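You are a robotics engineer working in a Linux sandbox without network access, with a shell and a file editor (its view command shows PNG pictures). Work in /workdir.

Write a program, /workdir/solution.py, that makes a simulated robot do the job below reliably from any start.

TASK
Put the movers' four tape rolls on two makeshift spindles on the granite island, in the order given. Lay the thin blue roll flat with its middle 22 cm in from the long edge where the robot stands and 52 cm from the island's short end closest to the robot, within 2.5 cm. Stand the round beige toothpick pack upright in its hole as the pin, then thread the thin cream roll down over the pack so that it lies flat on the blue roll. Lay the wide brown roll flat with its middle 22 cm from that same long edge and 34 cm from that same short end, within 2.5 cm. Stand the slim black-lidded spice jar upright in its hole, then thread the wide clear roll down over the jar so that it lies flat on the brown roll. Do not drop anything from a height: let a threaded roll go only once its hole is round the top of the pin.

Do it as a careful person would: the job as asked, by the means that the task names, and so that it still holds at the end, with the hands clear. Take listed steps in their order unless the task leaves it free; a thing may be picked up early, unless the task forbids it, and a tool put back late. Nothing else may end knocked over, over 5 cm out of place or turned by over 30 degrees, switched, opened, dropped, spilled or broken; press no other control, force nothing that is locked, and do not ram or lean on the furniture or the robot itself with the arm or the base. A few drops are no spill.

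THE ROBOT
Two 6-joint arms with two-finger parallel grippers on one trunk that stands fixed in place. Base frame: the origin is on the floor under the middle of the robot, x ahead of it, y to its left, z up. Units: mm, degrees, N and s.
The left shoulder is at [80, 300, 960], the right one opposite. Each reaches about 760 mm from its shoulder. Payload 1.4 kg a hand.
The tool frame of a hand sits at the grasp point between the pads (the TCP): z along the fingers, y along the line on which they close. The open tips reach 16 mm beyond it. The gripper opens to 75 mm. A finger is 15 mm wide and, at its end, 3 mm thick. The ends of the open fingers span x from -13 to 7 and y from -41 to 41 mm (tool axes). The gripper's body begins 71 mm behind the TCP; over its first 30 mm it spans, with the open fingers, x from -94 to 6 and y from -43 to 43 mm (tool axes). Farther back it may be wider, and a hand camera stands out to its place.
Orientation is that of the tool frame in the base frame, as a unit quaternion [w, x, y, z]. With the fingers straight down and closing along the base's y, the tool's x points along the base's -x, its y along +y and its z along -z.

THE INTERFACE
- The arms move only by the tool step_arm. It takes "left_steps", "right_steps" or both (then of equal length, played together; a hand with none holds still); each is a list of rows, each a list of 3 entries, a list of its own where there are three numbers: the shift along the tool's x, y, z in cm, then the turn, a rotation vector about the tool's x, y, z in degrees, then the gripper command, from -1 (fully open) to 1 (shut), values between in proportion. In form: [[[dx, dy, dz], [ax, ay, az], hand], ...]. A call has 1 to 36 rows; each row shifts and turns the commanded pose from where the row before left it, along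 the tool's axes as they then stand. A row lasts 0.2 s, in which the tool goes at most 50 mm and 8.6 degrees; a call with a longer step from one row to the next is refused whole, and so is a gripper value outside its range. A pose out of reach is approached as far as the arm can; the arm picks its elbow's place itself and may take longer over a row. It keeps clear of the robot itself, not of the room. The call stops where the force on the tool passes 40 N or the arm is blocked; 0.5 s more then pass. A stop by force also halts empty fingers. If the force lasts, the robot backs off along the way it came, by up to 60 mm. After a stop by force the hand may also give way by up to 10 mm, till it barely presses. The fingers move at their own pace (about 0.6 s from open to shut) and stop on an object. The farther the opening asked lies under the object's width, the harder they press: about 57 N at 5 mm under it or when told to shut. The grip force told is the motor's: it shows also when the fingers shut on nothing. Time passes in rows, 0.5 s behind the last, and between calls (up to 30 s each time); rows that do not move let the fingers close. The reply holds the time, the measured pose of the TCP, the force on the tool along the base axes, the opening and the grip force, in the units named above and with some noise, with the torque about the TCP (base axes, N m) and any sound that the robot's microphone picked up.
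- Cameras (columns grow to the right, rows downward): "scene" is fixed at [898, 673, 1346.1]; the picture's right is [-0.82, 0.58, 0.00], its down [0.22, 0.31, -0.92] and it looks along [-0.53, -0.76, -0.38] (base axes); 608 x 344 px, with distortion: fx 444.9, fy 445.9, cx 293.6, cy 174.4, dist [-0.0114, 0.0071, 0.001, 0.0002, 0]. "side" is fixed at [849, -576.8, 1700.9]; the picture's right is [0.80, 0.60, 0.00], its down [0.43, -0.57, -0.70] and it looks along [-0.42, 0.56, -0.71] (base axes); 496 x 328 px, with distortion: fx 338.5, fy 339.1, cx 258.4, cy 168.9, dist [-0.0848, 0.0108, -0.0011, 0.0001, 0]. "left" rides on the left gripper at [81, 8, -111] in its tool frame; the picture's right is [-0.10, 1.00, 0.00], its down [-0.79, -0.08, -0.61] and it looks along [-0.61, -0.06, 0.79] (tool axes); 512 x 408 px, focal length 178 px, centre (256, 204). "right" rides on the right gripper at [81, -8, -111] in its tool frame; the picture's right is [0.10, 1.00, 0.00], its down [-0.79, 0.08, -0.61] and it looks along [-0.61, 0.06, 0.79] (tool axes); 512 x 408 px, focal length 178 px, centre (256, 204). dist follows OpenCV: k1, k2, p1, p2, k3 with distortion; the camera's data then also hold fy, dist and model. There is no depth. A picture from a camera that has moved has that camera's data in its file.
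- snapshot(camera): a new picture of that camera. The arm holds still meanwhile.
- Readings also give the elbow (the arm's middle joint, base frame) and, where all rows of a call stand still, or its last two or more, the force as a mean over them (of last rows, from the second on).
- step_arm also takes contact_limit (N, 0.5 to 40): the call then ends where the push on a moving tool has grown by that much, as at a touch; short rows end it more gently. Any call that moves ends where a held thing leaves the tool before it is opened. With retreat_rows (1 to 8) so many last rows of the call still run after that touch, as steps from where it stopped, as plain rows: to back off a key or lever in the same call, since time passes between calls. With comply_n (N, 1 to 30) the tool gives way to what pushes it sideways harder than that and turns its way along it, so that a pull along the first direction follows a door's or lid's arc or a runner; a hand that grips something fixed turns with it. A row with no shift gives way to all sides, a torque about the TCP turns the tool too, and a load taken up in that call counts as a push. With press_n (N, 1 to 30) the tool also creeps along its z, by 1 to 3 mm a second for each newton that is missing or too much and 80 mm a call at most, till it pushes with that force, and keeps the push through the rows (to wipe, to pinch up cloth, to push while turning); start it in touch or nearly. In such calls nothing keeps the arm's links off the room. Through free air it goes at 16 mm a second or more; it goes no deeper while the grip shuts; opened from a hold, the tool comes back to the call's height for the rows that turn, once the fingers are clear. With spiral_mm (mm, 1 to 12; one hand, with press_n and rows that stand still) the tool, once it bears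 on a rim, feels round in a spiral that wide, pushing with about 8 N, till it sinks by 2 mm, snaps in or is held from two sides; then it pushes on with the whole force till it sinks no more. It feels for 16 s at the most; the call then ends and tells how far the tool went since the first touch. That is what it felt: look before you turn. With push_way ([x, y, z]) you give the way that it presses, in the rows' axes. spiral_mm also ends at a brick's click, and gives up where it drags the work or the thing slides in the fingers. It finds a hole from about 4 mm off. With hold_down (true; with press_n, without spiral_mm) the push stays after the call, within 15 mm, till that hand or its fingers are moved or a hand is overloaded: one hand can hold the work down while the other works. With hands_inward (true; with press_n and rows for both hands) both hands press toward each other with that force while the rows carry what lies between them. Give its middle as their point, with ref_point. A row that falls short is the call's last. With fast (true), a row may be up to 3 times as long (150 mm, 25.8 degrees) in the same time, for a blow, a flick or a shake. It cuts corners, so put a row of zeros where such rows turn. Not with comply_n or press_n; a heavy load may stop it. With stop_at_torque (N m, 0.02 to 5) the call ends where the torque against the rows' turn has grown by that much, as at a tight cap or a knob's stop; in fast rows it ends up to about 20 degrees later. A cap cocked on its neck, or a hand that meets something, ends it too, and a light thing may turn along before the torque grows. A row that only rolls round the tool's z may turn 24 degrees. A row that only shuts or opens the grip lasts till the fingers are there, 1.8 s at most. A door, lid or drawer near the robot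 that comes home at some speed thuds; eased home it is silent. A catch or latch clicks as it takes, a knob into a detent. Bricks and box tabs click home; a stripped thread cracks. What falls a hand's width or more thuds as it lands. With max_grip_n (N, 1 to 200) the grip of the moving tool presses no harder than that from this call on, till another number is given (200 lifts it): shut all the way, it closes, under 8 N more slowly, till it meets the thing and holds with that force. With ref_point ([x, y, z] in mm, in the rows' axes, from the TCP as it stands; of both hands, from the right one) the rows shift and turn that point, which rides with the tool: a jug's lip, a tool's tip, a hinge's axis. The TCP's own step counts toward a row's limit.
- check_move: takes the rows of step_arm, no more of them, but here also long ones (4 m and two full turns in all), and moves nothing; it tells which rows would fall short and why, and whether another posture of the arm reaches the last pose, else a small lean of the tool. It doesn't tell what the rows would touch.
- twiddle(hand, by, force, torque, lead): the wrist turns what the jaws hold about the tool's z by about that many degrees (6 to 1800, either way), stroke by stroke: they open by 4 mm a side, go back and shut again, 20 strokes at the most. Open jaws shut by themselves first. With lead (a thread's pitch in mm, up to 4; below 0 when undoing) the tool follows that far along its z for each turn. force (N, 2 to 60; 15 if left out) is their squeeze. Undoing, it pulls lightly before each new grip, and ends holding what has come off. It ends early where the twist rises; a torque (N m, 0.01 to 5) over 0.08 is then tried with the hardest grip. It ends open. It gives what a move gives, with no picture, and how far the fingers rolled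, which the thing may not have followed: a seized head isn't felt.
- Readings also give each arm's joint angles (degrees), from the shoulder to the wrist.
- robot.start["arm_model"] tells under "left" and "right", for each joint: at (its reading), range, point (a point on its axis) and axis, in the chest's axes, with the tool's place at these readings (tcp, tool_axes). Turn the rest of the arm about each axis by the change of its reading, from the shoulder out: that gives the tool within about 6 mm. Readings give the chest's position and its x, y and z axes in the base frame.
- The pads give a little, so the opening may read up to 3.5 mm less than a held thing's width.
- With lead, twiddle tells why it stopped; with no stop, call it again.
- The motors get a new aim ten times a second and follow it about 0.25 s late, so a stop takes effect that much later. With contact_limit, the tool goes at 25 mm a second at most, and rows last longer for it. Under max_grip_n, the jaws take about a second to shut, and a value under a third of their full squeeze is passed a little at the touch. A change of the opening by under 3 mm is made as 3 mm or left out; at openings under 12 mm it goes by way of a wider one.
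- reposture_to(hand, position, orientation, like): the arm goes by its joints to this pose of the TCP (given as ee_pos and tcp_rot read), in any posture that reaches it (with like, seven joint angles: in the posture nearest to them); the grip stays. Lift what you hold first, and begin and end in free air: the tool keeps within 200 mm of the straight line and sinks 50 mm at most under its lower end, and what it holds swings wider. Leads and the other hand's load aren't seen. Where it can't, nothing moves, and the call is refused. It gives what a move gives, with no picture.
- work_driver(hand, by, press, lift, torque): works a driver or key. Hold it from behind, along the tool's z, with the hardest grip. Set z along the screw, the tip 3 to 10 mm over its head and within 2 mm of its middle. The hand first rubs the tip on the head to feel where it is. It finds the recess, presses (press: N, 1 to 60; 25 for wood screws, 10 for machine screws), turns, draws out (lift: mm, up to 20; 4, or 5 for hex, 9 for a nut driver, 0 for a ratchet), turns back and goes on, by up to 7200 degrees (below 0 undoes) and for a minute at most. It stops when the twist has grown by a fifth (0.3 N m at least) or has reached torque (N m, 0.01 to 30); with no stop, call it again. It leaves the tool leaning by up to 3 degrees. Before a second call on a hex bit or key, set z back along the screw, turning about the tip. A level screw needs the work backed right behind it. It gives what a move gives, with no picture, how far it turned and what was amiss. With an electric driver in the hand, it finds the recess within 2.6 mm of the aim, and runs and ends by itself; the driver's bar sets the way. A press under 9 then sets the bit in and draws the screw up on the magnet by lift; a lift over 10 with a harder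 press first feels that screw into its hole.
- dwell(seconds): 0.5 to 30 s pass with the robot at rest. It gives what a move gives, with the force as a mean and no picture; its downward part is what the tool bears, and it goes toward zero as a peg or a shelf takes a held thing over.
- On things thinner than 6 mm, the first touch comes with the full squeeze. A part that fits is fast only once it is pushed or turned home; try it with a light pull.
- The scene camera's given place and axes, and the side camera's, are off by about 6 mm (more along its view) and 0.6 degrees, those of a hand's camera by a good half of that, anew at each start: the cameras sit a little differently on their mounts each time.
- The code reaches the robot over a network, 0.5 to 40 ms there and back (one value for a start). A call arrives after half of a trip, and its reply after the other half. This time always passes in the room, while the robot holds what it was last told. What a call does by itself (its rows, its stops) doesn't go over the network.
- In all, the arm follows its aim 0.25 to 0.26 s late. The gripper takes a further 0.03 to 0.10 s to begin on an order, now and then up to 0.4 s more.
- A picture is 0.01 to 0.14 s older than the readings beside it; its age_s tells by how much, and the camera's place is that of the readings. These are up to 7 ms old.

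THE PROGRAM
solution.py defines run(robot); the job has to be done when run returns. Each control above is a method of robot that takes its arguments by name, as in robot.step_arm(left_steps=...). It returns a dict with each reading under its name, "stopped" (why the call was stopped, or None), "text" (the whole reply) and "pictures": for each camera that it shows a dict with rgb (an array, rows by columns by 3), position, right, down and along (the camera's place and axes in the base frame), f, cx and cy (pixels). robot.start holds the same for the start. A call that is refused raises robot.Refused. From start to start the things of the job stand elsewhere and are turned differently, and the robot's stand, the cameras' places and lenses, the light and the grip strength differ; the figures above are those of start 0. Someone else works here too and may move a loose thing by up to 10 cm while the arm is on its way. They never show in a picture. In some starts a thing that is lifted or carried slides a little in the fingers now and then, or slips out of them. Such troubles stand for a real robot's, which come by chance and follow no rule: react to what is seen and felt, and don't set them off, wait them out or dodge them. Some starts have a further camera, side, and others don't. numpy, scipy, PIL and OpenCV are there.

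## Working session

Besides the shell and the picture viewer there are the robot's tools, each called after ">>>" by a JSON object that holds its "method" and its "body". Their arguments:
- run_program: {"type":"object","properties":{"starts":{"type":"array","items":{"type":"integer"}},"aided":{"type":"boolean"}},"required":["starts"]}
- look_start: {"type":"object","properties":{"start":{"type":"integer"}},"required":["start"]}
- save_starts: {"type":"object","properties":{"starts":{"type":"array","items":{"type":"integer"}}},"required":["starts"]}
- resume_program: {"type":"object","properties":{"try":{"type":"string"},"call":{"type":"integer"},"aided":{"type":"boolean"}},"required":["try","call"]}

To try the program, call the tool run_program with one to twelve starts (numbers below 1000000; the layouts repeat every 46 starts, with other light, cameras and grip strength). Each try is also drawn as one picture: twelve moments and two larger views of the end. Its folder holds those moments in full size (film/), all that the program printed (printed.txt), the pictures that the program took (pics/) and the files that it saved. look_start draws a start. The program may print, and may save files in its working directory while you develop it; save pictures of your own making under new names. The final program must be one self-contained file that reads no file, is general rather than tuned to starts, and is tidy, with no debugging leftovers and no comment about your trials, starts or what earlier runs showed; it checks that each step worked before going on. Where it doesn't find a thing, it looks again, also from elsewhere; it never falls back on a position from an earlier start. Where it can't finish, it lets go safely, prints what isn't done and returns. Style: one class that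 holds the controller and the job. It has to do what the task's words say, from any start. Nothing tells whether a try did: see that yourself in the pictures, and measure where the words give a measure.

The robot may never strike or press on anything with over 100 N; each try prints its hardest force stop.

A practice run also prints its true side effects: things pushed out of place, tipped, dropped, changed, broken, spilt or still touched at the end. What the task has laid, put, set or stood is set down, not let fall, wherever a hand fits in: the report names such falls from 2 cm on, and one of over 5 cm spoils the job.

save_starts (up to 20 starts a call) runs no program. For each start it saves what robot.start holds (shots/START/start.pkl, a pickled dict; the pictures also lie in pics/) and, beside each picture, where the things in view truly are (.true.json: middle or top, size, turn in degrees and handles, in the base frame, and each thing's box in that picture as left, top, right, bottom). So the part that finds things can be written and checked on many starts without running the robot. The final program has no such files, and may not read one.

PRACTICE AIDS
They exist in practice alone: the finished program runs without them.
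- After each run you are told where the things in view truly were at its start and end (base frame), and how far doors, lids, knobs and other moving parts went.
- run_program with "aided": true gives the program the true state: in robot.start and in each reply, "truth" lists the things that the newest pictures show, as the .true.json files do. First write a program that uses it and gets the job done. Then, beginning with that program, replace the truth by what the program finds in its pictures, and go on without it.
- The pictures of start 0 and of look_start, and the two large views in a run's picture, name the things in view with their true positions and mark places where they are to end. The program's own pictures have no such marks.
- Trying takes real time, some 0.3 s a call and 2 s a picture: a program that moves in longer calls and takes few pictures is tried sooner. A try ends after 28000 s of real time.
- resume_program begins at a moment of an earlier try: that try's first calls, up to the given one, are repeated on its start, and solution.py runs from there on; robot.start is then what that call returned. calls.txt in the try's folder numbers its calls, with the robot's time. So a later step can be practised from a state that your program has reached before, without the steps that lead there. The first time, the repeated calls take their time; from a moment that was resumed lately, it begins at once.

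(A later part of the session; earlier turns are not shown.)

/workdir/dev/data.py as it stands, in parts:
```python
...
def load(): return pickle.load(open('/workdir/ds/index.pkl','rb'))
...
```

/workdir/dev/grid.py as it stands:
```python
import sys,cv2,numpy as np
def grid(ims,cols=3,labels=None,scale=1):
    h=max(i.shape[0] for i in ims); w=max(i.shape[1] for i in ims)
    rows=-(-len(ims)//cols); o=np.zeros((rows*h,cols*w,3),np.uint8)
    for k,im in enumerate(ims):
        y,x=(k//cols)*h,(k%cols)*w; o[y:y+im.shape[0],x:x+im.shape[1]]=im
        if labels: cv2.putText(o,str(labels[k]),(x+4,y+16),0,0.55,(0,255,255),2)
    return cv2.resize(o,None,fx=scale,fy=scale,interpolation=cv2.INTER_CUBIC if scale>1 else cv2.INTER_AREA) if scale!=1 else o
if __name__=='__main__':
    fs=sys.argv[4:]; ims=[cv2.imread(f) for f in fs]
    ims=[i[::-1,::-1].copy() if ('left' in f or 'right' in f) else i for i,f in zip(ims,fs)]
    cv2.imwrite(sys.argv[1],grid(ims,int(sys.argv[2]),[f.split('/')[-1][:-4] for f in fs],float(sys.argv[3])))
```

```bash
cd /workdir; cat src/know.py
```

```text
    # ---- The filter

    def assume(self, name, value, deviations):
        """Sets one part of the state anew, unrelated to the rest."""
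        part = self.part[name]
        self.state[part], self.doubt[part], self.doubt[:, part] = value, 0, 0
        self.doubt[part, part] = np.square(deviations)

    def loosen(self, name, deviations):
        self.doubt[self.part[name], self.part[name]] += np.square(deviations)

    def stand(self, name, foot, deviation):
        """Notes that a thing stands upright about there."""
        self.assume(name, np.r_[foot, UP], [deviation, deviation, 0.5, 0.005, 0.005, 0])
        self.found.add(name)

    def drift(self, hand, tool):
        """A hand's error changes as it moves."""
        arm = self.arms[hand]
        change = np.linalg.inv(arm.seen_at) @ tool
        way = np.linalg.norm(change[:3, 3]) / 100 + Rotation.from_matrix(change[:3, :3]).magnitude() / 0.3
        kept = np.exp(-(0.3 + way) * (HAND_DRIFT / HAND_ERROR) ** 2 / 2)
        part, arm.seen_at = self.part[hand], tool
        self.state[part] *= kept
        self.doubt[part] *= kept[:, None]
        self.doubt[:, part] *= kept
        self.loosen(hand, HAND_ERROR * np.sqrt(1 - kept ** 2))

    def truly(self, camera, told, state):
        error = state[self.part[camera]]
        return frame(told[:3, 3] + error[:3], told[:3, :3] @ turn(error[3:]))

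    def placed(self, view, state):
        """Where the view's camera really was."""
        if view.camera not in HANDS:
            return self.truly(view.camera, view.told, state)
        arm = self.arms[view.camera]
        return self.truly(view.camera, view.tool, state) @ arm.mount @ frame(arm.mount_error)

    def island(self, state):
        """The frame of the island's near corner."""
        x, y, yaw = (state[self.part[name][0]] for name in (*EDGES, "yaw"))
        return frame(turn(yaw * UP) @ [x, y, TOP], turn(yaw * UP))

    def expected(self, view, name, state):
        """The pose of a thing or an island's edge in the camera's frame; a held thing's state is in tool axes."""
        if name in EDGES:
            island, (middle, run) = self.island(state), np.array(EDGES[name], float)
            outside = (view.told[:3, 3] - island[:3, 3]) @ np.cross(UP, run) > 0
            pose = carried(island, np.r_[middle - SLAB * outside * UP, run])
        else:
            pose = state[self.part[name]]
        if name in self.held:
            arm = self.arms[self.held[name]]
            if self.held[name] == view.camera:
                return carried(np.linalg.inv(arm.mount @ frame(arm.mount_error)), pose)
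            pose = carried(self.truly(self.held[name], self.reading(self.held[name]), state), pose)
        return carried(np.linalg.inv(self.placed(view, state)), pose)

    def poses(self, view, but=None):
        return {name: self.expected(view, name, self.state) for name in THINGS if name in self.found and name != but}

    def linearise(self, view, name, state):
        pose, slopes = self.expected(view, name, state), np.zeros((6, len(state)))
        for part in {view.camera, name, self.held.get(name, "yaw")}:
            for index in self.part[part]:
                nudged = state + 1e-3 * (np.arange(len(state)) == index)
                slopes[:, index] = (self.expected(view, name, nudged) - pose) * 1e3
        return pose, slopes

    @staticmethod
    def slack(pose):
        """Covariance of what the plain shapes leave unexplained."""
        result = np.diag([0.3 + pose[:3] @ pose[:3] * 0.002 ** 2] * 3 + [0.015 ** 2] * 3)
        result[:3, :3] += np.outer(pose[:3], pose[:3]) * 0.012 ** 2
        return result

    def measure(self, view, name):
        """Fits a thing or an edge near where it is expected; None where too little of it is in view."""
        pose, slopes = self.linearise(view, name, self.state)
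        others = self.poses(view, name)
        patch = self.patch(name, pose, others)
        if patch.on @ view.usable[cells(view, patch.points)] < 0.25:
            return None
        return self.fit(view, name, pose, slopes @ self.doubt @ slopes.T + self.slack(pose), others)

    def absorb(self, view, name, sight):
        """Corrects the state by a sighting, unless the two contradict each other."""
        state, noise = self.state, sight.noise + self.slack(sight.pose)
        for _ in range(3):
            pose, slopes = self.linearise(view, name, state)
            news = sight.pose - pose - slopes @ (self.state - state)
            weight = np.linalg.inv(slopes @ self.doubt @ slopes.T + noise)
            gain = self.doubt @ slopes.T @ weight
            state = self.state + gain @ news
        sight.surprise = news @ weight @ news
        if sight.surprise > 30:
            return False
        doubt = self.doubt - gain @ slopes @ self.doubt
        self.state, self.doubt = state, (doubt + doubt.T) / 2
        return True

    def candidates(self, view, name, around=None):
        """Sightings of an upright thing anywhere on the top, or within a hand's breadth of a place; best first."""
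        x, y = self.island(self.state)[:2, 3]
        y = y if "short end" in self.found else 700
        spots = np.dstack(np.broadcast_arrays(*np.ogrid[x + 10:920:7, -650:y - 10:7], TOP)).reshape(-1, 3)
        if around is not None:
            spots = spots[np.linalg.norm(spots - around, axis=1) < 160]
        for other in self.found & set(THINGS) - set(self.held) - {name}:
            gap = np.linalg.norm((spots - self.state[self.part[other]][:3])[:, :2], axis=1)
            spots = spots[(gap > THINGS[name].radius + THINGS[other].radius - 20)
                          | (gap < abs(THINGS[name].hole - THINGS[other].hole) / 2)]
        kept, sights = (self.state.copy(), self.doubt.copy(), set(self.found)), []
        for spot in self.scan(view, name, spots, self.poses(view, name)):
            self.stand(name, spot, 12)
            sights.append(self.measure(view, name))
            if sights[-1]:
                sights[-1].spot = spot
        self.state, self.doubt, self.found = kept
        return sorted(filter(None, sights), key=lambda sight: -sight.quality)

    # ---- Looking

    def follow(self, view, name):
        """Sees a known thing or edge where it is expected, and learns from it."""
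        if name in THINGS:
            self.loosen(name, [1, 1, 1, 0.025, 0.025, 0.025] if name in self.held else [0.3, 0.3, 0, 0, 0, 0])
        sight = self.measure(view, name)
        good = bool(sight) and min(sight.colours, sight.edges) > 0.25 and sight.quality > 0.35 and self.absorb(view, name, sight)
        self.note(view, name, sight, good)
        return good

    def search(self, view, name):
        """Looks for a thing that is not where it was, or has not been seen yet."""
        around = self.state[self.part[name]][:3] if name in self.found else None
        for sight in self.candidates(view, name, around)[:1]:
            self.note(view, name + "?", sight, sight.quality > 0.4)
            if sight.quality > 0.4:
                self.stand(name, sight.spot, 40)
                return self.absorb(view, name, sight)
        return False

    def search_edge(self, view, name):
        """Slides an edge across the picture to where the granite ends."""
        kept, scores = self.state[self.part[name]], {}
        for place in np.arange(*((200, 520) if name == "long edge" else (60, 800)), 6.0):
            self.assume(name, place, 12)
            pose = self.expected(view, name, self.state)
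            scores[place] = self.rate(view, self.patch(name, pose, self.poses(view)), pose, pose[None])[0]
        self.assume(name, max(scores, key=scores.get), 12)
        sight = self.measure(view, name)
        self.note(view, name + "?", sight, True)
        self.assume(name, kept, 300)
        if sight and sight.colours > 0.45 and sight.edges > 0.35:
            self.assume(name, max(scores, key=scores.get), 50)
            self.absorb(view, name, sight)
            self.found.add(name)

    def study(self, view, wanted=(), edges=False):
        """Learns what a view shows, surest things first; gives the names of those seen."""
        def prominence(name):
            pose = self.expected(view, name, self.state)
            patch = self.patch(name, pose, self.poses(view, name))
            shown = patch.on @ view.usable[cells(view, patch.points)]
            return shown / np.linalg.norm(pose[:3]) * (1 if THINGS[name].hole else 0.4)

        order = sorted(self.found & set(THINGS), key=prominence, reverse=True)
        seen = {name for name in order if self.follow(view, name)}
        if view.camera in HANDS and seen <= set(self.held):
            self.loosen(view.camera, 1.5 * HAND_ERROR)
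            seen |= {name for name in order if name not in self.held and self.follow(view, name)}
        seen |= {name for name in wanted if name not in seen and name not in self.held and self.search(view, name)}
        for name in EDGES if edges else ():
            if name in self.found:
                self.follow(view, name)
            elif name == "long edge" or "long edge" in self.found:
                self.search_edge(view, name)
        return seen

    def note(self, view, name, sight, good):
        pass

    def grabbed(self, name, hand):
        """Notes that a thing now rides with the hand."""
        tool = self.truly(hand, self.reading(hand), self.state)
        self.assume(name, carried(np.linalg.inv(tool), self.state[self.part[name]]), [4, 4, 4, 0.06, 0.06, 0.06])
        self.held[name] = hand

    def pose(self, name):
        """A thing's pose in the base frame."""
        pose, hand = self.state[self.part[name]], self.held.get(name)
        return carried(self.truly(hand, self.reading(hand), self.state), pose) if hand else pose.copy()
```

```bash
cd /workdir; cat dev/aided.py
```

```text
import numpy as np, pickle, itertools
from types import SimpleNamespace as Box
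from scipy.spatial.transform import Rotation
TOP=914.
SHAPES={'blue':(50,38,24),'cream':(50,38,24),'brown':(54,38,48),'clear':(54,38,48),'pack':(30,0,66),'jar':(22,0,100)}
UP=np.array([0,0,1.])
def frame(p,R=np.eye(3)):
    T=np.eye(4); T[:3,:3]=R; T[:3,3]=p; return T
def shifted(T,d):
    T=T.copy(); T[...,:3,3]+=d; return T
def turn(v): return Rotation.from_rotvec(v,degrees=True).as_matrix()
def tool_axes(h,t): return turn([0,0,h])@turn([0,180-t,0])
def between(A,B,step=20,ang=5):
    v=Rotation.from_matrix(A[:3,:3].T@B[:3,:3]).as_rotvec(degrees=True); d=B[:3,3]-A[:3,3]
    n=max(1,int(np.ceil(max(np.linalg.norm(d)/step,np.linalg.norm(v)/ang)-1e-9)))
    s=np.arange(1,n+1)[:,None]/n; T=np.tile(np.eye(4),(n,1,1))
    T[:,:3,:3]=A[:3,:3]@turn(s*v); T[:,:3,3]=A[:3,3]+s*d
    return T
class Job:
    def __init__(s,robot):
        s.robot=robot; s.now=robot.start; s.log=[]
        s.arms={h:s.geometry(robot.start['arm_model'][h],np.array(robot.start['chest position'])) for h in ('left','right')}
        s.aim={h:s.read(h) for h in s.arms}; s.jaw={h:75. for h in s.arms}; s.held={h:None for h in s.arms}
        s.where={}; s.tag='start'; s.keep(robot.start)
    def keep(s,r):
        d={k:v for k,v in {**s.now,**r}.items() if k!='pictures'}; d['pictures']={c:dict(p) for c,p in r.get('pictures',{}).items()}
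        d['tag']=s.tag; d['where']={k:v.copy() for k,v in s.where.items()}; d['held']=dict(s.held); d['aim']=dict(s.aim); s.log.append(d)
    def geometry(s,m,chest):
        P=np.array(m['point'])+chest; A=np.array(m['axis']); u=np.cross(A[1],UP)
        C=P[6]+A[6]*((P[5]-P[6])@A[6])
        flat=[complex((p-P[0])@u,p[2]) for p in (P[1],P[3],P[4],C)]
        J=[1,3,4]
        return Box(base=P[0,:2],shoulder=flat[0],links=np.diff(flat),wrist=np.array(m['tool_axes'])@(C-chest-m['tcp']),at=np.array(m['at'])[J],range=np.array(m['range'])[J])
    def read(s,h):
        w,x,y,z=s.now[h+'_tcp_rot']; return frame(s.now[h+'_ee_pos'],Rotation.from_quat([x,y,z,w]).as_matrix())
    def reach(s,h,T):
        a=s.arms[h]; C=T[...,:3,3]+T[...,:3,:3]@a.wrist; d=C[...,:2]-a.base; r=np.linalg.norm(d,axis=-1); u=d/r[...,None]
        flat=lambda v:(v[...,:2]*u).sum(-1)+1j*v[...,2]
        e=flat(T[...,:3,2]); side=np.degrees(np.arccos(np.minimum(abs(e),1))); e=e/abs(e)
        L=abs(a.links); w=r+1j*C[...,2]-L[2]*e-a.shoulder; D=np.minimum(abs(w),L[0]+L[1]-1e-6)
        upper=w/abs(w)*np.exp(1j*np.arccos(np.clip((L[0]**2+D*D-L[1]**2)/(2*L[0]*D),-1,1)))
        fore=w/abs(w)*D-L[0]*upper
        q=a.at-np.diff(np.degrees(np.angle(np.stack([upper,fore,e],-1)/a.links)),prepend=0)
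        roll=np.degrees(abs(np.arctan2((flat(T[...,:3,1])/e).imag,-(flat(T[...,:3,0])/e).imag)))
        free=np.minimum(np.minimum(q-a.range[:,0],a.range[:,1]-q).min(-1),np.minimum(85-side,115-roll))
        return np.minimum(L[0]+L[1]-abs(w),3*free)
    def spheres(s,h,jaw):
        sg=1 if h=='left' else -1
        f=[(-1,2,11,6),(-3,3,-2,10),(-8,6,-20,15),(-16,12,-40,22),(-16,14,-62,24),(-55,10,-62,24)]
        return np.array([(x,k*(jaw/2+y),z,r) for x,y,z,r in f for k in (1,-1)]+[(x,y,-88,30) for x in (-20,-68) for y in (-22,22)]
            +[(-44,0,-130,35),(-44,0,-170,42),(-44,0,-240,45),(20,4*sg,-122,10),(45,6*sg,-122,10),(65,7*sg,-122,10),(88,8*sg,-120,17)],float)
    def clearance(s,T,sph,skip=(),table=True):
        P=np.einsum('...ij,kj->...ki',T[...,:3,:3],sph[:,:3])+T[...,None,:3,3]
        best=np.full(T.shape[:-2],1e3)
        for n,c in s.where.items():
            if n in skip: continue
            R,_,H=SHAPES[n]; dr=np.linalg.norm(P[...,:2]-c[:2],axis=-1)-R; dz=P[...,2]-c[2]-H
            d=np.hypot(np.maximum(dr,0),np.maximum(dz,0))+np.minimum(np.maximum(dr,dz),0)-sph[:,3]
            best=np.minimum(best,d.min(-1))
        if table: best=np.minimum(best,(P[...,2]-sph[:,3]-TOP+6).min(-1))
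        return best
    def load(s,name,G):
        R,_,H=SHAPES[name]; a=np.linspace(0,2*np.pi,12,endpoint=False)
        P=np.array([(np.cos(t)*(R-8),np.sin(t)*(R-8),z,1) for t in a for z in (10,H-10)])@np.linalg.inv(G).T
        P[:,3]=10; return P
    def grasp(s,name,heading,tilt,side):
        R,hole,H=SHAPES[name]; A=tool_axes(0,tilt)
        if hole:
            depth=15 if H<30 else 18
            tip=np.array([depth*np.tan(np.radians(tilt))*0.35,side*((R+hole)/2-1.5),H-depth])
            p=tip-A@[3,0,16]
        else: p=np.array([0,0,H-(14 if name=='pack' else 12)])
        return frame([0,0,0],turn([0,0,heading]))@frame(p,A)
    def radial(s,h,p):
        d=p[:2]-s.arms[h].base; return np.degrees(np.arctan2(d[1],d[0]))
    def plan(s,name,goal,rise,host):
        R,hole,H=SHAPES[name]; best=None; c=s.where[name]; jaw=46 if hole else 75
        for h in s.arms:
            for side in ((1,-1) if hole else (0,)):
                for tilt in range(20,96,3):
                    ends=[]
                    for at,ups,skip,w in ((c,(0,35) if hole else (0,8),(name,),jaw),(goal,(0,rise),(name,)+host,22 if hole else 2*R+10)):
                        offs=np.arange(-50,51,10.); hd=s.radial(h,at)+offs
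                        G=np.array([shifted(s.grasp(name,x,tilt,side),at) for x in hd]); T=np.stack([shifted(G,u*UP) for u in ups])
                        re=s.reach(h,T).min(0); cl=s.clearance(T,s.spheres(h,w),skip).min(0)
                        cost=abs(offs)*.05+np.maximum(20-re,0)**2*.05+np.maximum(25-cl,0)**2*.04+1e3*(re<1)+1e3*(cl<3)
                        k=np.argmin(cost); ends.append((cost[k],hd[k],re[k],cl[k]))
                    cost=ends[0][0]+ends[1][0]+tilt*.2+np.maximum(tilt-50,0)**2*.02*bool(hole)
                    if best is None or cost<best.cost: best=Box(cost=cost,hand=h,side=side,tilt=tilt,pick=ends[0][1],put=ends[1][1],ends=np.round(ends,1).tolist(),jaw=jaw)
        return best
    def route(s,h,B,skip=()):
        A=s.aim[h]; sph=s.spheres(h,s.jaw[h])
        if s.held[h]: sph=np.vstack([sph,s.load(*s.held[h])]); skip=tuple(skip)+(s.held[h][0],)
        def lifts(T):
            d=T[:2,3]-s.arms[h].base; u=np.append(d/np.linalg.norm(d),0)
            return [T]+[shifted(T,z*UP-b*u) for z,b in ((30,0),(60,0),(100,0),(30,30),(60,40),(100,60),(60,90),(110,110),(150,150))]
        best=(1e9,None)
        need=np.minimum(25,s.clearance(np.array([A,B]),sph,skip,False))
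        for a,b in itertools.product(lifts(A),lifts(B)):
            T=np.concatenate([between(A,a),between(a,b),between(b,B)])
            da=np.linalg.norm(T[:,:3,3]-A[:3,3],axis=1); db=np.linalg.norm(T[:,:3,3]-B[:3,3],axis=1)
            want=np.minimum(30,np.minimum(need[0]+.4*da,need[1]+.4*db))
            cost=len(T)+3*np.maximum(want-s.clearance(T,sph,skip),0).max()+50*np.maximum(1-s.reach(h,T),0).max()
            if cost<best[0]: best=(cost,[a,b,B],len(T))
        if best[0]-best[2]>15: print('  tight route',best[0]-best[2])
        return best[1]
    def move(s,h,poses,step=30,rest=0,**kw):
        rows=[]; A=s.aim[h]; g=1-2*s.jaw[h]/75
        for B in poses:
            for T in between(A,B,step,7):
                D=np.linalg.inv(A)@T; rows.append([(D[:3,3]/10).tolist(),Rotation.from_matrix(D[:3,:3]).as_rotvec(degrees=True).tolist(),g]); A=T
        rows+=[[[0,0,0],[0,0,0],g]]*rest
        for i in range(0,len(rows),36):
            s.now=s.robot.step_arm(**{h+'_steps':rows[i:i+36]},**kw)
            short=[k for k in s.now if 'out of reach' in k]
            if s.now['stopped'] or short:
                print('  STOP',s.now['stopped'],[s.now[k] for k in short]); s.aim[h]=s.read(h); s.keep(s.now); return False
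        s.aim[h]=A; s.keep(s.now); return True
    def settle(s,h,T,step=12,tol=1.5):
        s.move(h,[T],step)
        for i in range(4):
            e=T[:3,3]-s.read(h)[:3,3]
            if abs(e).max()<tol: break
            A=shifted(s.aim[h],e*np.array([1,1,.8]))
            if s.reach(h,A)<0 or np.linalg.norm(A[:3,3]-T[:3,3])>18: break
            s.move(h,[A],step)
        print('  settle',s.tag,i,(T[:3,3]-s.read(h)[:3,3]).round(1),'cmd',(s.aim[h]-T)[:3,3].round(1),'F',s.now[h+'_ft_force'],'w',s.now[h+'_grip_width'])
    def grip(s,h,w,**kw):
        s.jaw[h]=w; s.move(h,[s.aim[h]],rest=3,**kw); print('  grip',s.now[h+'_grip_width'],s.now[h+'_finger_force'])
    def look(s,cam,tag=None):
        if tag: s.tag=tag
        r=s.robot.snapshot(camera=cam); s.keep(r); s.truth(r)
    def truth(s,r):
        for t in r['truth']:
            c=np.array(t.get('centre',[0,0,0.]))
            cand={'masking tape roll':['cream','blue'],'packing tape roll':['brown','clear'],'toothpick pack':['pack'],'paprika jar':['jar']}.get(t['name'])
            if t['name'].startswith('near corner'): s.corner=np.array(t['top'])+[-160,430,0]
            if not cand: continue
            if all(k in s.where for k in cand):
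                def guess(k):
                    for h in s.arms:
                        if s.held[h] and s.held[h][0]==k: return (s.read(h)@np.linalg.inv(s.held[h][1]))[:3,3]
                    return s.where[k]
                n=min(cand,key=lambda k:np.linalg.norm(guess(k)+[0,0,SHAPES[k][2]/2]-c))
            else:
                same=sorted([x['centre'][1] for x in r['truth'] if x['name']==t['name']]); n=cand[same.index(c[1])]
            s.where[n]=c-[0,0,SHAPES[n][2]/2]; s.tilts=getattr(s,'tilts',{}); s.tilts[n]=t['tilt']
    def park(s,h):
        sg=1 if h=='left' else -1
        s.move(h,s.route(h,frame([330,sg*400,1080],tool_axes(-sg*15,25))))
    def carry(s,name,goal,rise,host,drop=0):
        R,hole,H=SHAPES[name]
        p=s.plan(name,goal,rise,host); print(name,p); h=p.hand
        for o in s.arms:
            if o!=h and s.aim[o][0,3]>340: s.park(o)
        fwd=turn([0,0,p.pick])[:,0]
        G=lambda: shifted(s.grasp(name,p.pick,p.tilt,p.side),s.where[name])
        s.jaw[h]=p.jaw
        s.move(h,s.route(h,shifted(G(),[0,0,75]-50*fwd if hole else [0,0,70]-110*fwd))); s.look(h,name+' far')
        s.settle(h,shifted(G(),[0,0,35] if hole else [0,0,15]-55*fwd),25); s.look(h,name+' near')
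        s.settle(h,G()); s.look(h,name+' at')
        s.grip(h,0,max_grip_n=30 if name=='pack' else 200); s.look(h,name+' shut')
        s.held[h]=(name,shifted(s.read(h),-s.where[name]))
        s.move(h,[shifted(s.aim[h],[0,0,35]-fwd*(0 if hole else 30))],12); s.look(h,name+' lifted')
        rel=s.read(h)[:3,:3].T@(s.where[name]-s.read(h)[:3,3]); print('  in hand',rel.round(1),'expected',np.linalg.inv(s.held[h][1])[:3,3].round(1),'tilt',s.tilts[name],'w',s.now[h+'_grip_width'])
        A=tool_axes(p.put,p.tilt)
        if host: goal=np.append(s.where[host[-1]][:2],goal[2])
        def P(z):
            rel=s.read(h)[:3,:3].T@(s.where[name]-s.read(h)[:3,3])
            bias=p.side*turn([0,0,p.put])[:,1]*(3 if host else 0)
            return frame(goal+z*UP+bias-A@rel,A)
        s.move(h,s.route(h,P(rise+8)),20); s.look(h,name+' over')
        s.settle(h,P(rise)); s.look(h,name+' aligned'); s.look('scene'); print('  over',(s.where[name]-goal).round(1),s.tilts[name])
        s.settle(h,P(drop)); s.look(h,name+' down'); print('  down',(s.where[name]-goal).round(1),s.tilts[name])
        w=s.now[h+'_grip_width']
        s.grip(h,min(75,w+(7 if hole and host else 14))); s.held[h]=None; s.look(h,name+' open'); print('  open',(s.where[name]-goal).round(1),s.tilts[name])
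        s.move(h,[shifted(s.aim[h],[0,0,35]-(0 if hole else 35)*turn([0,0,p.put])[:,0])],12); 
        s.move(h,[shifted(s.aim[h],[0,0,25]-50*turn([0,0,p.put])[:,0])],20); s.look(h,name+' done'); print('  done',(s.where[name]-goal).round(1),s.tilts[name])
    def run(s):
        s.truth(s.robot.start)
        for h in s.arms:
            T=s.aim[h]
            if T[2,3]<1000: s.move(h,[shifted(T,[0,0,1020-T[2,3]])])
            s.park(h)
        for c in s.robot.start['pictures']: s.look(c,'survey')
        g1=s.corner+[220,-520,0]; g2=s.corner+[220,-340,0]
        s.carry('blue',g1,20,())
        s.carry('pack',g1,24+14,('blue',))
        s.carry('cream',g1+24*UP,42+12,('blue','pack'),drop=17)
        s.carry('brown',g2,20,())
        s.carry('jar',g2,48+14,('brown',))
        s.carry('clear',g2+48*UP,52+12,('brown','jar'))
        for h in s.arms: s.park(h)
        for c in s.robot.start['pictures']: s.look(c,'end')
def run(robot):
    import sys; sys.stdout=open('notes.txt','w',buffering=1)
    j=Job(robot)
    try: j.run()
    finally: pickle.dump(j.log,open('log.pkl','wb'))
```

```bash
cd /workdir; cat dev/e5.py; echo ------; cat dev/e6.py; echo -----; cat dev/e2.py; echo ----; cat dev/data.py; echo ----; cat dev/summ.py; ls runs/007_start8 runs/007_start8/film; ls shots; ls ds | head -30
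```

```text
from e2 import *
REST={'cream':938,'clear':962}
def one(run):
    E=[e for e in D if e['run']==run]; s=E[0]['start']; j=job(s); out=[]; rec=[]; cal=set()
    for e in E:
        j.now=e['state']; j.txt=''; h=e['cam']; tag=e['tag']; n=tag.split()[0]
        if tag.endswith('shut'): j.grabbed(n,h)
        if tag.endswith('open'):
            p=j.pose(n); del j.held[n]; j.stand(n,np.r_[p[:2],REST.get(n,914)],5)
        v=j.develop(h,pic(e))
        if h in HANDS and h not in cal and tag=='survey': j.calibrate(v); cal.add(h); v=j.develop(h,pic(e))
        seen=j.study(v,[k for k in THINGS if k not in j.found]+([n] if n in THINGS and h in HANDS else []),tag in('survey','end'))
        err={k:j.pose(k)[:3]-e['where'][k] for k in THINGS if k in j.found}; c=j.island(j.state)[:2,3]-e['corner']
        m=np.median([err[k] for k in err if k not in j.held],0)
        line=f"{h[:2]} {tag:14s} abs{m[:2]} corner{c-m[:2]}"
        if n in THINGS:
            host={'pack':'blue','cream':'pack','jar':'brown','clear':'jar'}.get(n); ref=err[host] if host and n in j.held else m
            tilt=np.degrees(np.arccos(min(1,unit(j.pose(n)[3:])[2]))); line+=f" {n}{err[n]-ref} tilt {tilt:.0f}/{e['tilt'][n]}"
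            rec.append((tag,h,n in seen,err[n]-ref,tilt-e['tilt'][n],run))
        else: rec.append((tag,h,True,np.r_[c-m[:2],0],0,run))
        out.append(line+' |'+j.txt.replace(':-','-'))
    open(f'../ds/{run}.txt','w').write('\n'.join(out)+'\n')
    return rec
if __name__=='__main__':
    runs=sys.argv[1:] or sorted({e['run'] for e in D if e['run'][0]=='0'})
    with Pool(2) as P: R=sum(P.map(one,runs,1),[])
    pickle.dump(R,open('../ds/e5.pkl','wb')); R=[r for r in R if r[5][-2:] not in('12','t3','21')]
    for tag in dict.fromkeys(r[0] for r in R):
        S=[r for r in R if r[0]==tag and r[1] in HANDS]
        if S: E=np.array([r[3] for r in S]); print(f"{tag:14s} seen {sum(r[2] for r in S)}/{len(S)} mean{E.mean(0)} max{abs(E).max(0)} tilt {max(abs(r[4]) for r in S):.0f}")
------
from e2 import *
from grid import grid
REST={'cream':938,'clear':962}
def show(j,v,p,n,size=460):
    uv=project(v,j.outline(n,j.expected(v,n,j.state),j.poses(v,n))[0]); u=np.clip(uv,0,v.usable.shape[::-1]); c=((u.max(0)+u.min(0))/2).astype(int); r=int((u.max(0)-u.min(0)).max()/2+12); s=size/(2*r)
    sg=-1 if v.camera in HANDS else 1
    M=np.array([[sg*s,0,size/2-sg*s*c[0]],[0,sg*s,size/2-sg*s*c[1]]]); rgb=p['rgb'][:,:,::-1].copy(); rgb[~v.usable,2]=120; im=cv2.warpAffine(rgb,M,(size,size),flags=cv2.INTER_CUBIC)
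    for q in uv@M[:,:2].T+M[:,2]: cv2.circle(im,tuple(np.round(q).astype(int)),1,(0,255,0),-1)
    return im
def one(run):
    E=[e for e in D if e['run']==run]; s=E[0]['start']; j=job(s); out=[]; cal=set()
    for e in E:
        j.now=e['state']; j.txt=''; h=e['cam']; tag=e['tag']; n=tag.split()[0]
        if tag.endswith('shut'): j.grabbed(n,h)
        if tag.endswith('open'):
            p=j.pose(n); del j.held[n]; j.stand(n,np.r_[p[:2],REST.get(n,914)],5)
        v=j.develop(h,pic(e))
        if h in HANDS and h not in cal and tag=='survey': j.calibrate(v); cal.add(h); v=j.develop(h,pic(e))
        seen=j.study(v,[k for k in THINGS if k not in j.found]+([n] if n in THINGS and h in HANDS else []),tag in('survey','end'))
        if h in HANDS and tag in sys.argv[2].split(','): out.append((show(j,v,pic(e),n),run[4:]+' '+tag+' '+str(n in seen)))
    return out
if __name__=='__main__':
    with Pool(2) as P: R=sum(P.map(one,sys.argv[1].split(','),1),[])
    cv2.imwrite('../view/a.png',grid([r[0] for r in R],4,[r[1] for r in R]))
-----
import sys,time,pickle,numpy as np,cv2
from core import *
from data import load,pic
from multiprocessing import Pool
cv2.setNumThreads(1); np.set_printoptions(precision=1,suppress=True,linewidth=200)
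D=load()
class J(Job):
    def note(s,v,n,si,good): s.txt+=f" {n}:"+(f"{si.colours:.2f}/{si.edges:.2f}/{getattr(si,'surprise',-1):.0f}{'' if good else '!'}" if si else '-')
def job(s): return J(Record(start=pickle.load(open(f'../shots/{s}/start.pkl','rb'))))
def one(s):
    j=job(s); out=''
    for c in ('scene','side'):
        e=[e for e in D if e['run']==f's{s}' and e['cam']==c][0]; j.txt=''
        v=j.develop(c,pic(e)); j.study(v,[n for n in THINGS if n not in j.found],True)
        if '-v' in sys.argv: out+=f"   {c}{j.txt}\n"
        if c=='scene':
            w=np.array([j.state[j.part[n]][:2]-e['where'][n][:2] for n in THINGS if n in j.found]); first=(j.island(j.state)[:2,3]-e['corner']-w.mean(0),set(THINGS)|set(EDGES)) ; first=(first[0],first[1]-j.found)
    err=np.array([j.state[j.part[n]][:2]-e['where'][n][:2] for n in THINGS]); c=np.r_[j.island(j.state)[:2,3],j.state[j.part['yaw']]]
    return out+f"{s} scene only {first} both: mean {err.mean(0)} worst {abs(err-err.mean(0)).max():.1f} corner rel {c[:2]-e['corner']-err.mean(0)} yaw {c[2]:.1f} {(set(THINGS)|set(EDGES))-j.found}"
if __name__=='__main__':
    with Pool(2) as P: print('\n'.join(P.map(one,[int(a) for a in sys.argv[1:] if a!='-v'] or range(34),1)))
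----
import pickle,glob,numpy as np,os
from summ import layout
SH={'blue':(50,38,24),'cream':(50,38,24),'brown':(54,38,48),'clear':(54,38,48),'pack':(30,0,66),'jar':(22,0,100)}
NAMES={'masking tape roll':['cream','blue'],'packing tape roll':['brown','clear'],'toothpick pack':['pack'],'paprika jar':['jar']}
def build():
    out=[]
    for s in range(34):
        d=pickle.load(open(f'/workdir/shots/{s}/start.pkl','rb')); o=layout(s)
        for c,p in d['pictures'].items():
            out.append(dict(run=f's{s}',start=s,i=0,tag='start',cam=c,pic=p,where={k:np.append(o[k],914.) for k in SH},tilt={k:0 for k in SH},corner=o['corner'],held=None,state={k:v for k,v in d.items() if k!='pictures'}))
    for f in sorted(glob.glob('/workdir/runs/00[67]_*/log.pkl')):
        log=pickle.load(open(f,'rb')); run=f.split('/')[-2]; s=int(run.split('start')[1]); o=layout(s)
        for i,d in enumerate(log[1:],1):
            if not d['pictures']: continue
            w=log[i+1]['where'] if i+1<len(log) else d['where']
            tl={k:0 for k in SH}
            for t in d['truth']:
                for k in NAMES.get(t['name'],[]):
                    if np.allclose(w[k]+[0,0,SH[k][2]/2],t['centre']): tl[k]=t['tilt']
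            for c,p in d['pictures'].items():
                held=[v[0] for h,v in d['held'].items() if v]
                out.append(dict(run=run,start=s,i=i,tag=d['tag'],cam=c,pic=p,where=w,tilt=tl,corner=o['corner'],held=held[0] if held else None,state={k:v for k,v in d.items() if k not in('pictures',)}))
    os.makedirs('/workdir/ds',exist_ok=True)
    for k,e in enumerate(out):
        np.save(f'/workdir/ds/{k}.npy',e['pic']['rgb']); e['pic']={a:b for a,b in e['pic'].items() if a!='rgb'}; e['k']=k
    pickle.dump(out,open('/workdir/ds/index.pkl','wb')); print(len(out))
def load(): return pickle.load(open('/workdir/ds/index.pkl','rb'))
def pic(e): return {**e['pic'],'rgb':np.load(f"/workdir/ds/{e['k']}.npy")}
if __name__=='__main__': build()
----
import json,glob,pickle,sys,os,numpy as np
def layout(s):
    th={}
    for f in glob.glob(f'/workdir/shots/{s}/pics/*.true.json'):
        for t in json.load(open(f))['things']:
            th[(t['name'],tuple(t.get('centre',t.get('top'))))]=t
    g=lambda n:sorted([k[1] for k in th if k[0]==n],key=lambda c:c[1])
    m=g('masking tape roll'); p=g('packing tape roll'); c=g('near corner of the island')[0]
    o=dict(cream=m[0],blue=m[1],brown=p[0],clear=p[1],pack=g('toothpick pack')[0],jar=g('paprika jar')[0])
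    o={k:np.array(v[:2]) for k,v in o.items()}
    o['corner']=np.array([c[0]-160,c[1]+430])
    o['g1']=o['corner']+[220,-520]; o['g2']=o['corner']+[220,-340]
    return o
if __name__=='__main__':
  for s in sorted(int(x) for x in os.listdir('shots')):
    d=pickle.load(open(f'shots/{s}/start.pkl','rb')); o=layout(s)
    r=lambda k,sg:int(np.hypot(o[k][0]-60,o[k][1]-300*sg))
    print(s,len(d['pictures']),o['corner'].astype(int),' '.join(f"{k}{tuple(int(v) for v in o[k])}:{r(k,1)}/{r(k,-1)}" for k in ['g1','blue','pack','cream','g2','brown','jar','clear']).replace(', ',','))
runs/007_start8:
calls.txt
film
film.png
log.pkl
notes.txt
pics
printed.txt
solution.py

runs/007_start8/film:
00_0s.png
01_15s.png
02_24s.png
03_41s.png
04_55s.png
05_66s.png
06_76s.png
07_89s.png
08_108s.png
09_124s.png
10_132s.png
11_142s.png
0
1
10
11
12
13
14
15
16
17
18
19
2
20
21
22
23
24
25
26
27
28
29
3
30
31
32
33
4
5
6
7
8
9
0.npy
006_start0.txt
006_start4.txt
007_start12.txt
007_start16.txt
007_start21.txt
007_start27.txt
007_start3.txt
007_start33.txt
007_start6.txt
007_start8.txt
1.npy
10.npy
100.npy
101.npy
102.npy
103.npy
104.npy
105.npy
106.npy
107.npy
108.npy
109.npy
11.npy
110.npy
111.npy
112.npy
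113.npy
114.npy
115.npy
```

```bash
cd /workdir; python3 -c "
import pickle,numpy as np
s=pickle.load(open('shots/0/start.pkl','rb'))
for k,v in s.items():
    if k not in('pictures',): print(k, str(v)[:1500])
"; cat shots/0/pics/*scene*.true.json | head -c 3000; cat dev/kin.py
```

```text
stopped None
text clock: 0.0
left_ee_pos: [305.4, 301.2, 1032.7]
left_tcp_rot: [-0.001, 0.003, 1.0, 0.004]
left_ft_force: [0.0, 0.3, -0.6]
left_wrist_torque: [0.01, 0.01, -0.03]
left_grip_width: 75.2
left_finger_force: 0.0
left_joint angles: [0.0, 4.9, 0.0, 87.5, 87.7, 90.4, -0.3]
left_elbow: [102.1, 300.1, 1223.2]
right_ee_pos: [237.7, -461.0, 1033.6]
right_tcp_rot: [0.001, 0.004, 1.0, 0.002]
right_ft_force: [0.4, 0.3, -0.5]
right_wrist_torque: [0.02, -0.01, -0.01]
right_grip_width: 75.2
right_finger_force: 0.1
right_joint angles: [-36.2, 1.5, 0.0, 90.8, 87.7, 89.8, -35.8]
right_elbow: [81.9, -316.0, 1223.9]
chest position: [0.2, -0.1, 959.8]
chest axes: [[1.0, 0.0, 0.0], [0.0, 1.0, 0.0], [0.0, 0.0, 1.0]]
clock 0.0
left_ee_pos [305.4, 301.2, 1032.7]
left_tcp_rot [-0.001, 0.003, 1.0, 0.004]
left_ft_force [0.0, 0.3, -0.6]
left_wrist_torque [0.01, 0.01, -0.03]
left_grip_width 75.2
left_finger_force 0.0
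left_joint angles [0.0, 4.9, 0.0, 87.5, 87.7, 90.4, -0.3]
left_elbow [102.1, 300.1, 1223.2]
right_ee_pos [237.7, -461.0, 1033.6]
right_tcp_rot [0.001, 0.004, 1.0, 0.002]
right_ft_force [0.4, 0.3, -0.5]
right_wrist_torque [0.02, -0.01, -0.01]
right_grip_width 75.2
right_finger_force 0.1
right_joint angles [-36.2, 1.5, 0.0, 90.8, 87.7, 89.8, -35.8]
right_elbow [81.9, -316.0, 1223.9]
chest position [0.2, -0.1, 959.8]
chest axes [[1.0, 0.0, 0.0], [0.0, 1.0, 0.0], [0.0, 0.0, 1.0]]
arm_model {'left': {'at': [0.02, 4.89, 0.0, 87.46, 87.72, 90.37, -0.33], 'range': [[-148.0, 173.0], [-88.0, 118.0], [0.0, 0.0], [2.0, 175.0], [-88.0, 88.0], [2.0, 178.0], [-118.0, 118.0]], 'point': [[60.0, 300.0, -40.9], [80.0, 300.0, 0.0], [80.0, 300.0, 0.0], [102.5, 300.0, 263.0], [349.7, 299.9, 313.0], [389.2, 299.9, 238.9], [349.6, 300.1, 203.7]], 'axis': [[0.0, 0.0, -1.0], [0.0004, 1.0, 0.0], [0.0, 0.0, 0.0], [0.0004, 1.0, 0.0], [0.0004, 1.0, 0.0], [1.0, -0.0004, -0.0012], [0.0012, -0.0064, 1.0]], 'slides': [False, False, False, False, False, False, False], 'tcp': [305.5, 301.2, 72.7], 'tool_axes': [[-1.0, 0.0062, 0.0013], [0.0062, 1.0, 0.0064], [-0.0012, 0.0064, -1.0]]}, 'right': {'at': [-36.16, 1.48, 0.0, 90.85, 87.66, 89.78, -35.78], 'range': [[-148.0, 173.0], [-88.0, 118.0], [0.0, 0.0], [2.0, 175.0], [-88.0, 88.0], [2.0, 178.0], [-118.0, 118.0]], 'point': [[60.0, -300.0, -40.9], [76.2, -311.8, 0.0], [76.2, -311.8, 0.0], [81.7, -315.8, 263.9], [281.3, -461.7, 313.9], [313.2, -485.0, 239.9], [281.4, -461.6, 204.6]], 'axis': [[0.0, 0.0, 1.0], [0.5901, 0.8073, 0.0], [0.0, 0.0, 0.0], [0.5901, 0.8073, 0.0], [0.5901, 0.8073, 0.0], [-0.8073, 0.5901, -0.0001], [0.0023, 0.0029, -1.0]], 'slides': [False, False, False, False, False, False, False], 'tcp': [237.7, -460.9, 73.5], 'tool_axes': [[-1.0, 0.0067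, -0.0023], [0.0067, 1.0, 0.003], [0.0023, 0.0029, -1.0]]}}
{"time_s": 0.0, "things": [{"name": "masking tape roll", "centre": [392.0, -105.0, 926.0], "size": [100.0, 100.0, 24.0], "yaw": -57.0, "tilt": 0, "foot_top_z": [914.0, 938.0], "box": [254, 176, 299, 203]}, {"name": "near corner of the island", "top": [490.0, 50.0, 914.0], "size": [600.0, 220.0], "yaw": -90.0}, {"name": "toothpick pack", "centre": [685.0, -110.0, 947.0], "size": [60.0, 60.0, 66.0], "yaw": -90.0, "tilt": 0, "foot_top_z": [914.0, 980.0], "box": [129, 191, 167, 237]}, {"name": "masking tape roll", "centre": [606.0, -233.0, 926.0], "size": [100.0, 100.0, 24.0], "yaw": 87.0, "tilt": 0, "foot_top_z": [914.0, 938.0], "box": [143, 179, 189, 207]}, {"name": "packing tape roll", "centre": [398.0, 236.0, 938.0], "size": [108.0, 108.0, 48.0], "yaw": 177.0, "tilt": 0, "foot_top_z": [914.0, 962.0], "box": [352, 224, 419, 281]}, {"name": "paprika jar", "centre": [640.0, 101.0, 964.0], "size": [44.0, 44.0, 100.0], "yaw": -4.0, "tilt": 0, "foot_top_z": [914.0, 1014.0], "box": [203, 215, 234, 280]}, {"name": "packing tape roll", "centre": [597.0, 298.0, 938.0], "size": [108.0, 108.0, 48.0], "yaw": -87.0, "tilt": 0, "foot_top_z": [914.0, 962.0], "box": [274, 280, 354, 355]}, {"name": "cutlery top drawer", "centre": [549.0, 140.0, 769.0], "handles": [[325.0, 140.0, 788.0]], "moves": "slides", "axis": [-1.0, 0.0, 0.0], "now": 0.0, "shut_open": [0.0, 430.0]}, {"name": "toddler drawer", "centre": [547.0, -560.0, 768.0], "handles": [[325.0, -560.0, 788.0]], "moves": "slides", "axis": [-1.0, 0.0, 0.0], "now": 0.0, "shut_open": [0.0, 430.0]}, {"name": "drinking glass", "centre": [670.0, -450.0, 969.0], "size": [70.0, 68.0, 110.0], "yaw": -90.0, "tilt": 0, "foot_top_z": [914.0, 1024.0], "box": [90, 129, 125, 179]}]}import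 numpy as np, pickle, time
from scipy.spatial.transform import Rotation as Rot
def quat_R(q): return Rot.from_quat([q[1],q[2],q[3],q[0]]).as_matrix()
def tool_R(heading,tilt):
    return Rot.from_euler('ZY',[heading,180-tilt],degrees=True).as_matrix()
class Dev:
    def __init__(s,robot):
        s.r=robot; s.last=robot.start; s.log=[]
        s.cmd={h:(np.array(s.last[h+'_ee_pos']),quat_R(s.last[h+'_tcp_rot'])) for h in ('left','right')}
        s.grip={'left':-1,'right':-1}
        s.keep('start',robot.start)
    def keep(s,tag,rep):
        d={k:v for k,v in rep.items() if k!='pictures'}
        d['pictures']={c:dict(p) for c,p in rep.get('pictures',{}).items()}
        d['tag']=tag; d['cmd']=dict(s.cmd); s.log.append(d)
    def save(s):
        pickle.dump(s.log,open('log.pkl','wb'))
    def rows(s,h,p,R,step=40,turn=7.5):
        p0,R0=s.cmd[h]; rv=Rot.from_matrix(R0.T@R).as_rotvec()
        n=max(1,int(np.ceil(max(np.linalg.norm(p-p0)/step,np.degrees(np.linalg.norm(rv))/turn))))
        rows=[]
        for i in range(n):
            Ri=R0@Rot.from_rotvec(rv*i/n).as_matrix()
            rows.append([(Ri.T@(p-p0)/n/10).tolist(),np.degrees(rv/n).tolist(),s.grip[h]])
        return rows
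    def move(s,h,p,R,grip=None,tag='move',step=40,**kw):
        p=np.array(p,float)
        if grip is not None: s.grip[h]=grip
        rows=s.rows(h,p,R,step)
        for i in range(0,len(rows),36):
            t=time.time(); s.last=s.r.step_arm(**{h+'_steps':rows[i:i+36]},**kw)
        s.cmd[h]=(p,R); s.keep(tag,s.last)
        e=np.array(s.last[h+'_ee_pos'])-p; a=Rot.from_matrix(quat_R(s.last[h+'_tcp_rot'])@R.T).as_rotvec(degrees=True)
        print(tag,h,p.round(),'err',e.round(1),a.round(1),'F',s.last[h+'_ft_force'],'q',s.last[h+'_joint angles'],'w',s.last[h+'_grip_width'],s.last['stopped'],'t',s.last['clock'],list(s.last.get('pictures',{})),round(time.time()-t,1))
        return s.last
    def snap(s,c,tag='snap'):
        r=s.r.snapshot(camera=c); s.keep(tag,r); return r

def rot(axis,deg): return Rot.from_rotvec(np.asarray(axis,float)*np.radians(deg)).as_matrix()
class Arm:
    def __init__(s,m,chest=np.array([0,0,960.])):
        s.at=np.array(m['at']); s.range=np.array(m['range']); s.P=np.array(m['point'])+chest
        s.A=np.array(m['axis']); n=np.linalg.norm(s.A,axis=1); s.A[n>0]/=n[n>0,None]
        s.tcp=np.array(m['tcp'])+chest; s.R0=Rot.from_matrix(np.array(m['tool_axes']).T).as_matrix()
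        s.u=np.cross(s.A[1],[0,0,1.]); s.h0=np.degrees(np.arctan2(s.u[1],s.u[0]))
        C=s.P[6]+s.A[6]*((s.P[5]-s.P[6])@s.A[6])
        s.c=s.R0.T@(C-s.tcp)
        pl=lambda p: complex((p-s.P[0])@s.u,p[2])
        s.sh=pl(s.P[1]); s.links=np.diff([pl(s.P[1]),pl(s.P[3]),pl(s.P[4]),pl(C)])
    def fk(s,q,frames=False):
        R=np.eye(3); t=np.zeros(3); F=[]
        for i in (0,1,3,4,5,6):
            F.append((R@s.P[i]+t,R@s.A[i]))
            Ri=rot(s.A[i],q[i]-s.at[i]); t=t+R@(s.P[i]-Ri@s.P[i]); R=R@Ri
        return (R@s.tcp+t,R@s.R0,F) if frames else (R@s.tcp+t,R@s.R0)
    def ik(s,p,R):
        C=p+R@s.c; d=C-s.P[0]; h=np.arctan2(d[1],d[0]); u=np.array([np.cos(h),np.sin(h),0])
        z=R[:,2]; e=complex(z@u,z[2]); e/=abs(e)
        L=abs(s.links); w=complex(d@u,C[2])-e*L[2]-s.sh; D=abs(w)
        slack=L[0]+L[1]-D; D=min(D,L[0]+L[1]-1e-6)
        a=np.angle(w)+np.arccos(np.clip((L[0]**2+D*D-L[1]**2)/(2*L[0]*D),-1,1))
        b=np.angle(w/abs(w)*D-L[0]*np.exp(1j*a))
        turn=-np.degrees(np.angle(np.exp(1j*np.array([a,b,np.angle(e)]))/s.links))
        q=s.at.copy(); q[0]+=(np.degrees(h)-s.h0)*s.A[0][2]
        q[1]+=turn[0]; q[3]+=turn[1]-turn[0]; q[4]+=turn[2]-turn[1]
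        M=(rot(s.A[0],q[0]-s.at[0])@rot(s.A[1],turn[2])).T@R@s.R0.T
        v=M@s.A[6]; d6=np.degrees(np.arctan2(np.cross(s.A[6],v)@s.A[5],s.A[6]@v))
        d7=Rot.from_matrix(rot(s.A[5],d6).T@M).as_rotvec(degrees=True)@s.A[6]
        q[5]+=d6; q[6]=(q[6]+d7+180)%360-180
        J=[0,1,3,4,5,6]
        return q,slack,np.min(np.minimum(q-s.range[:,0],s.range[:,1]-q)[J])
```

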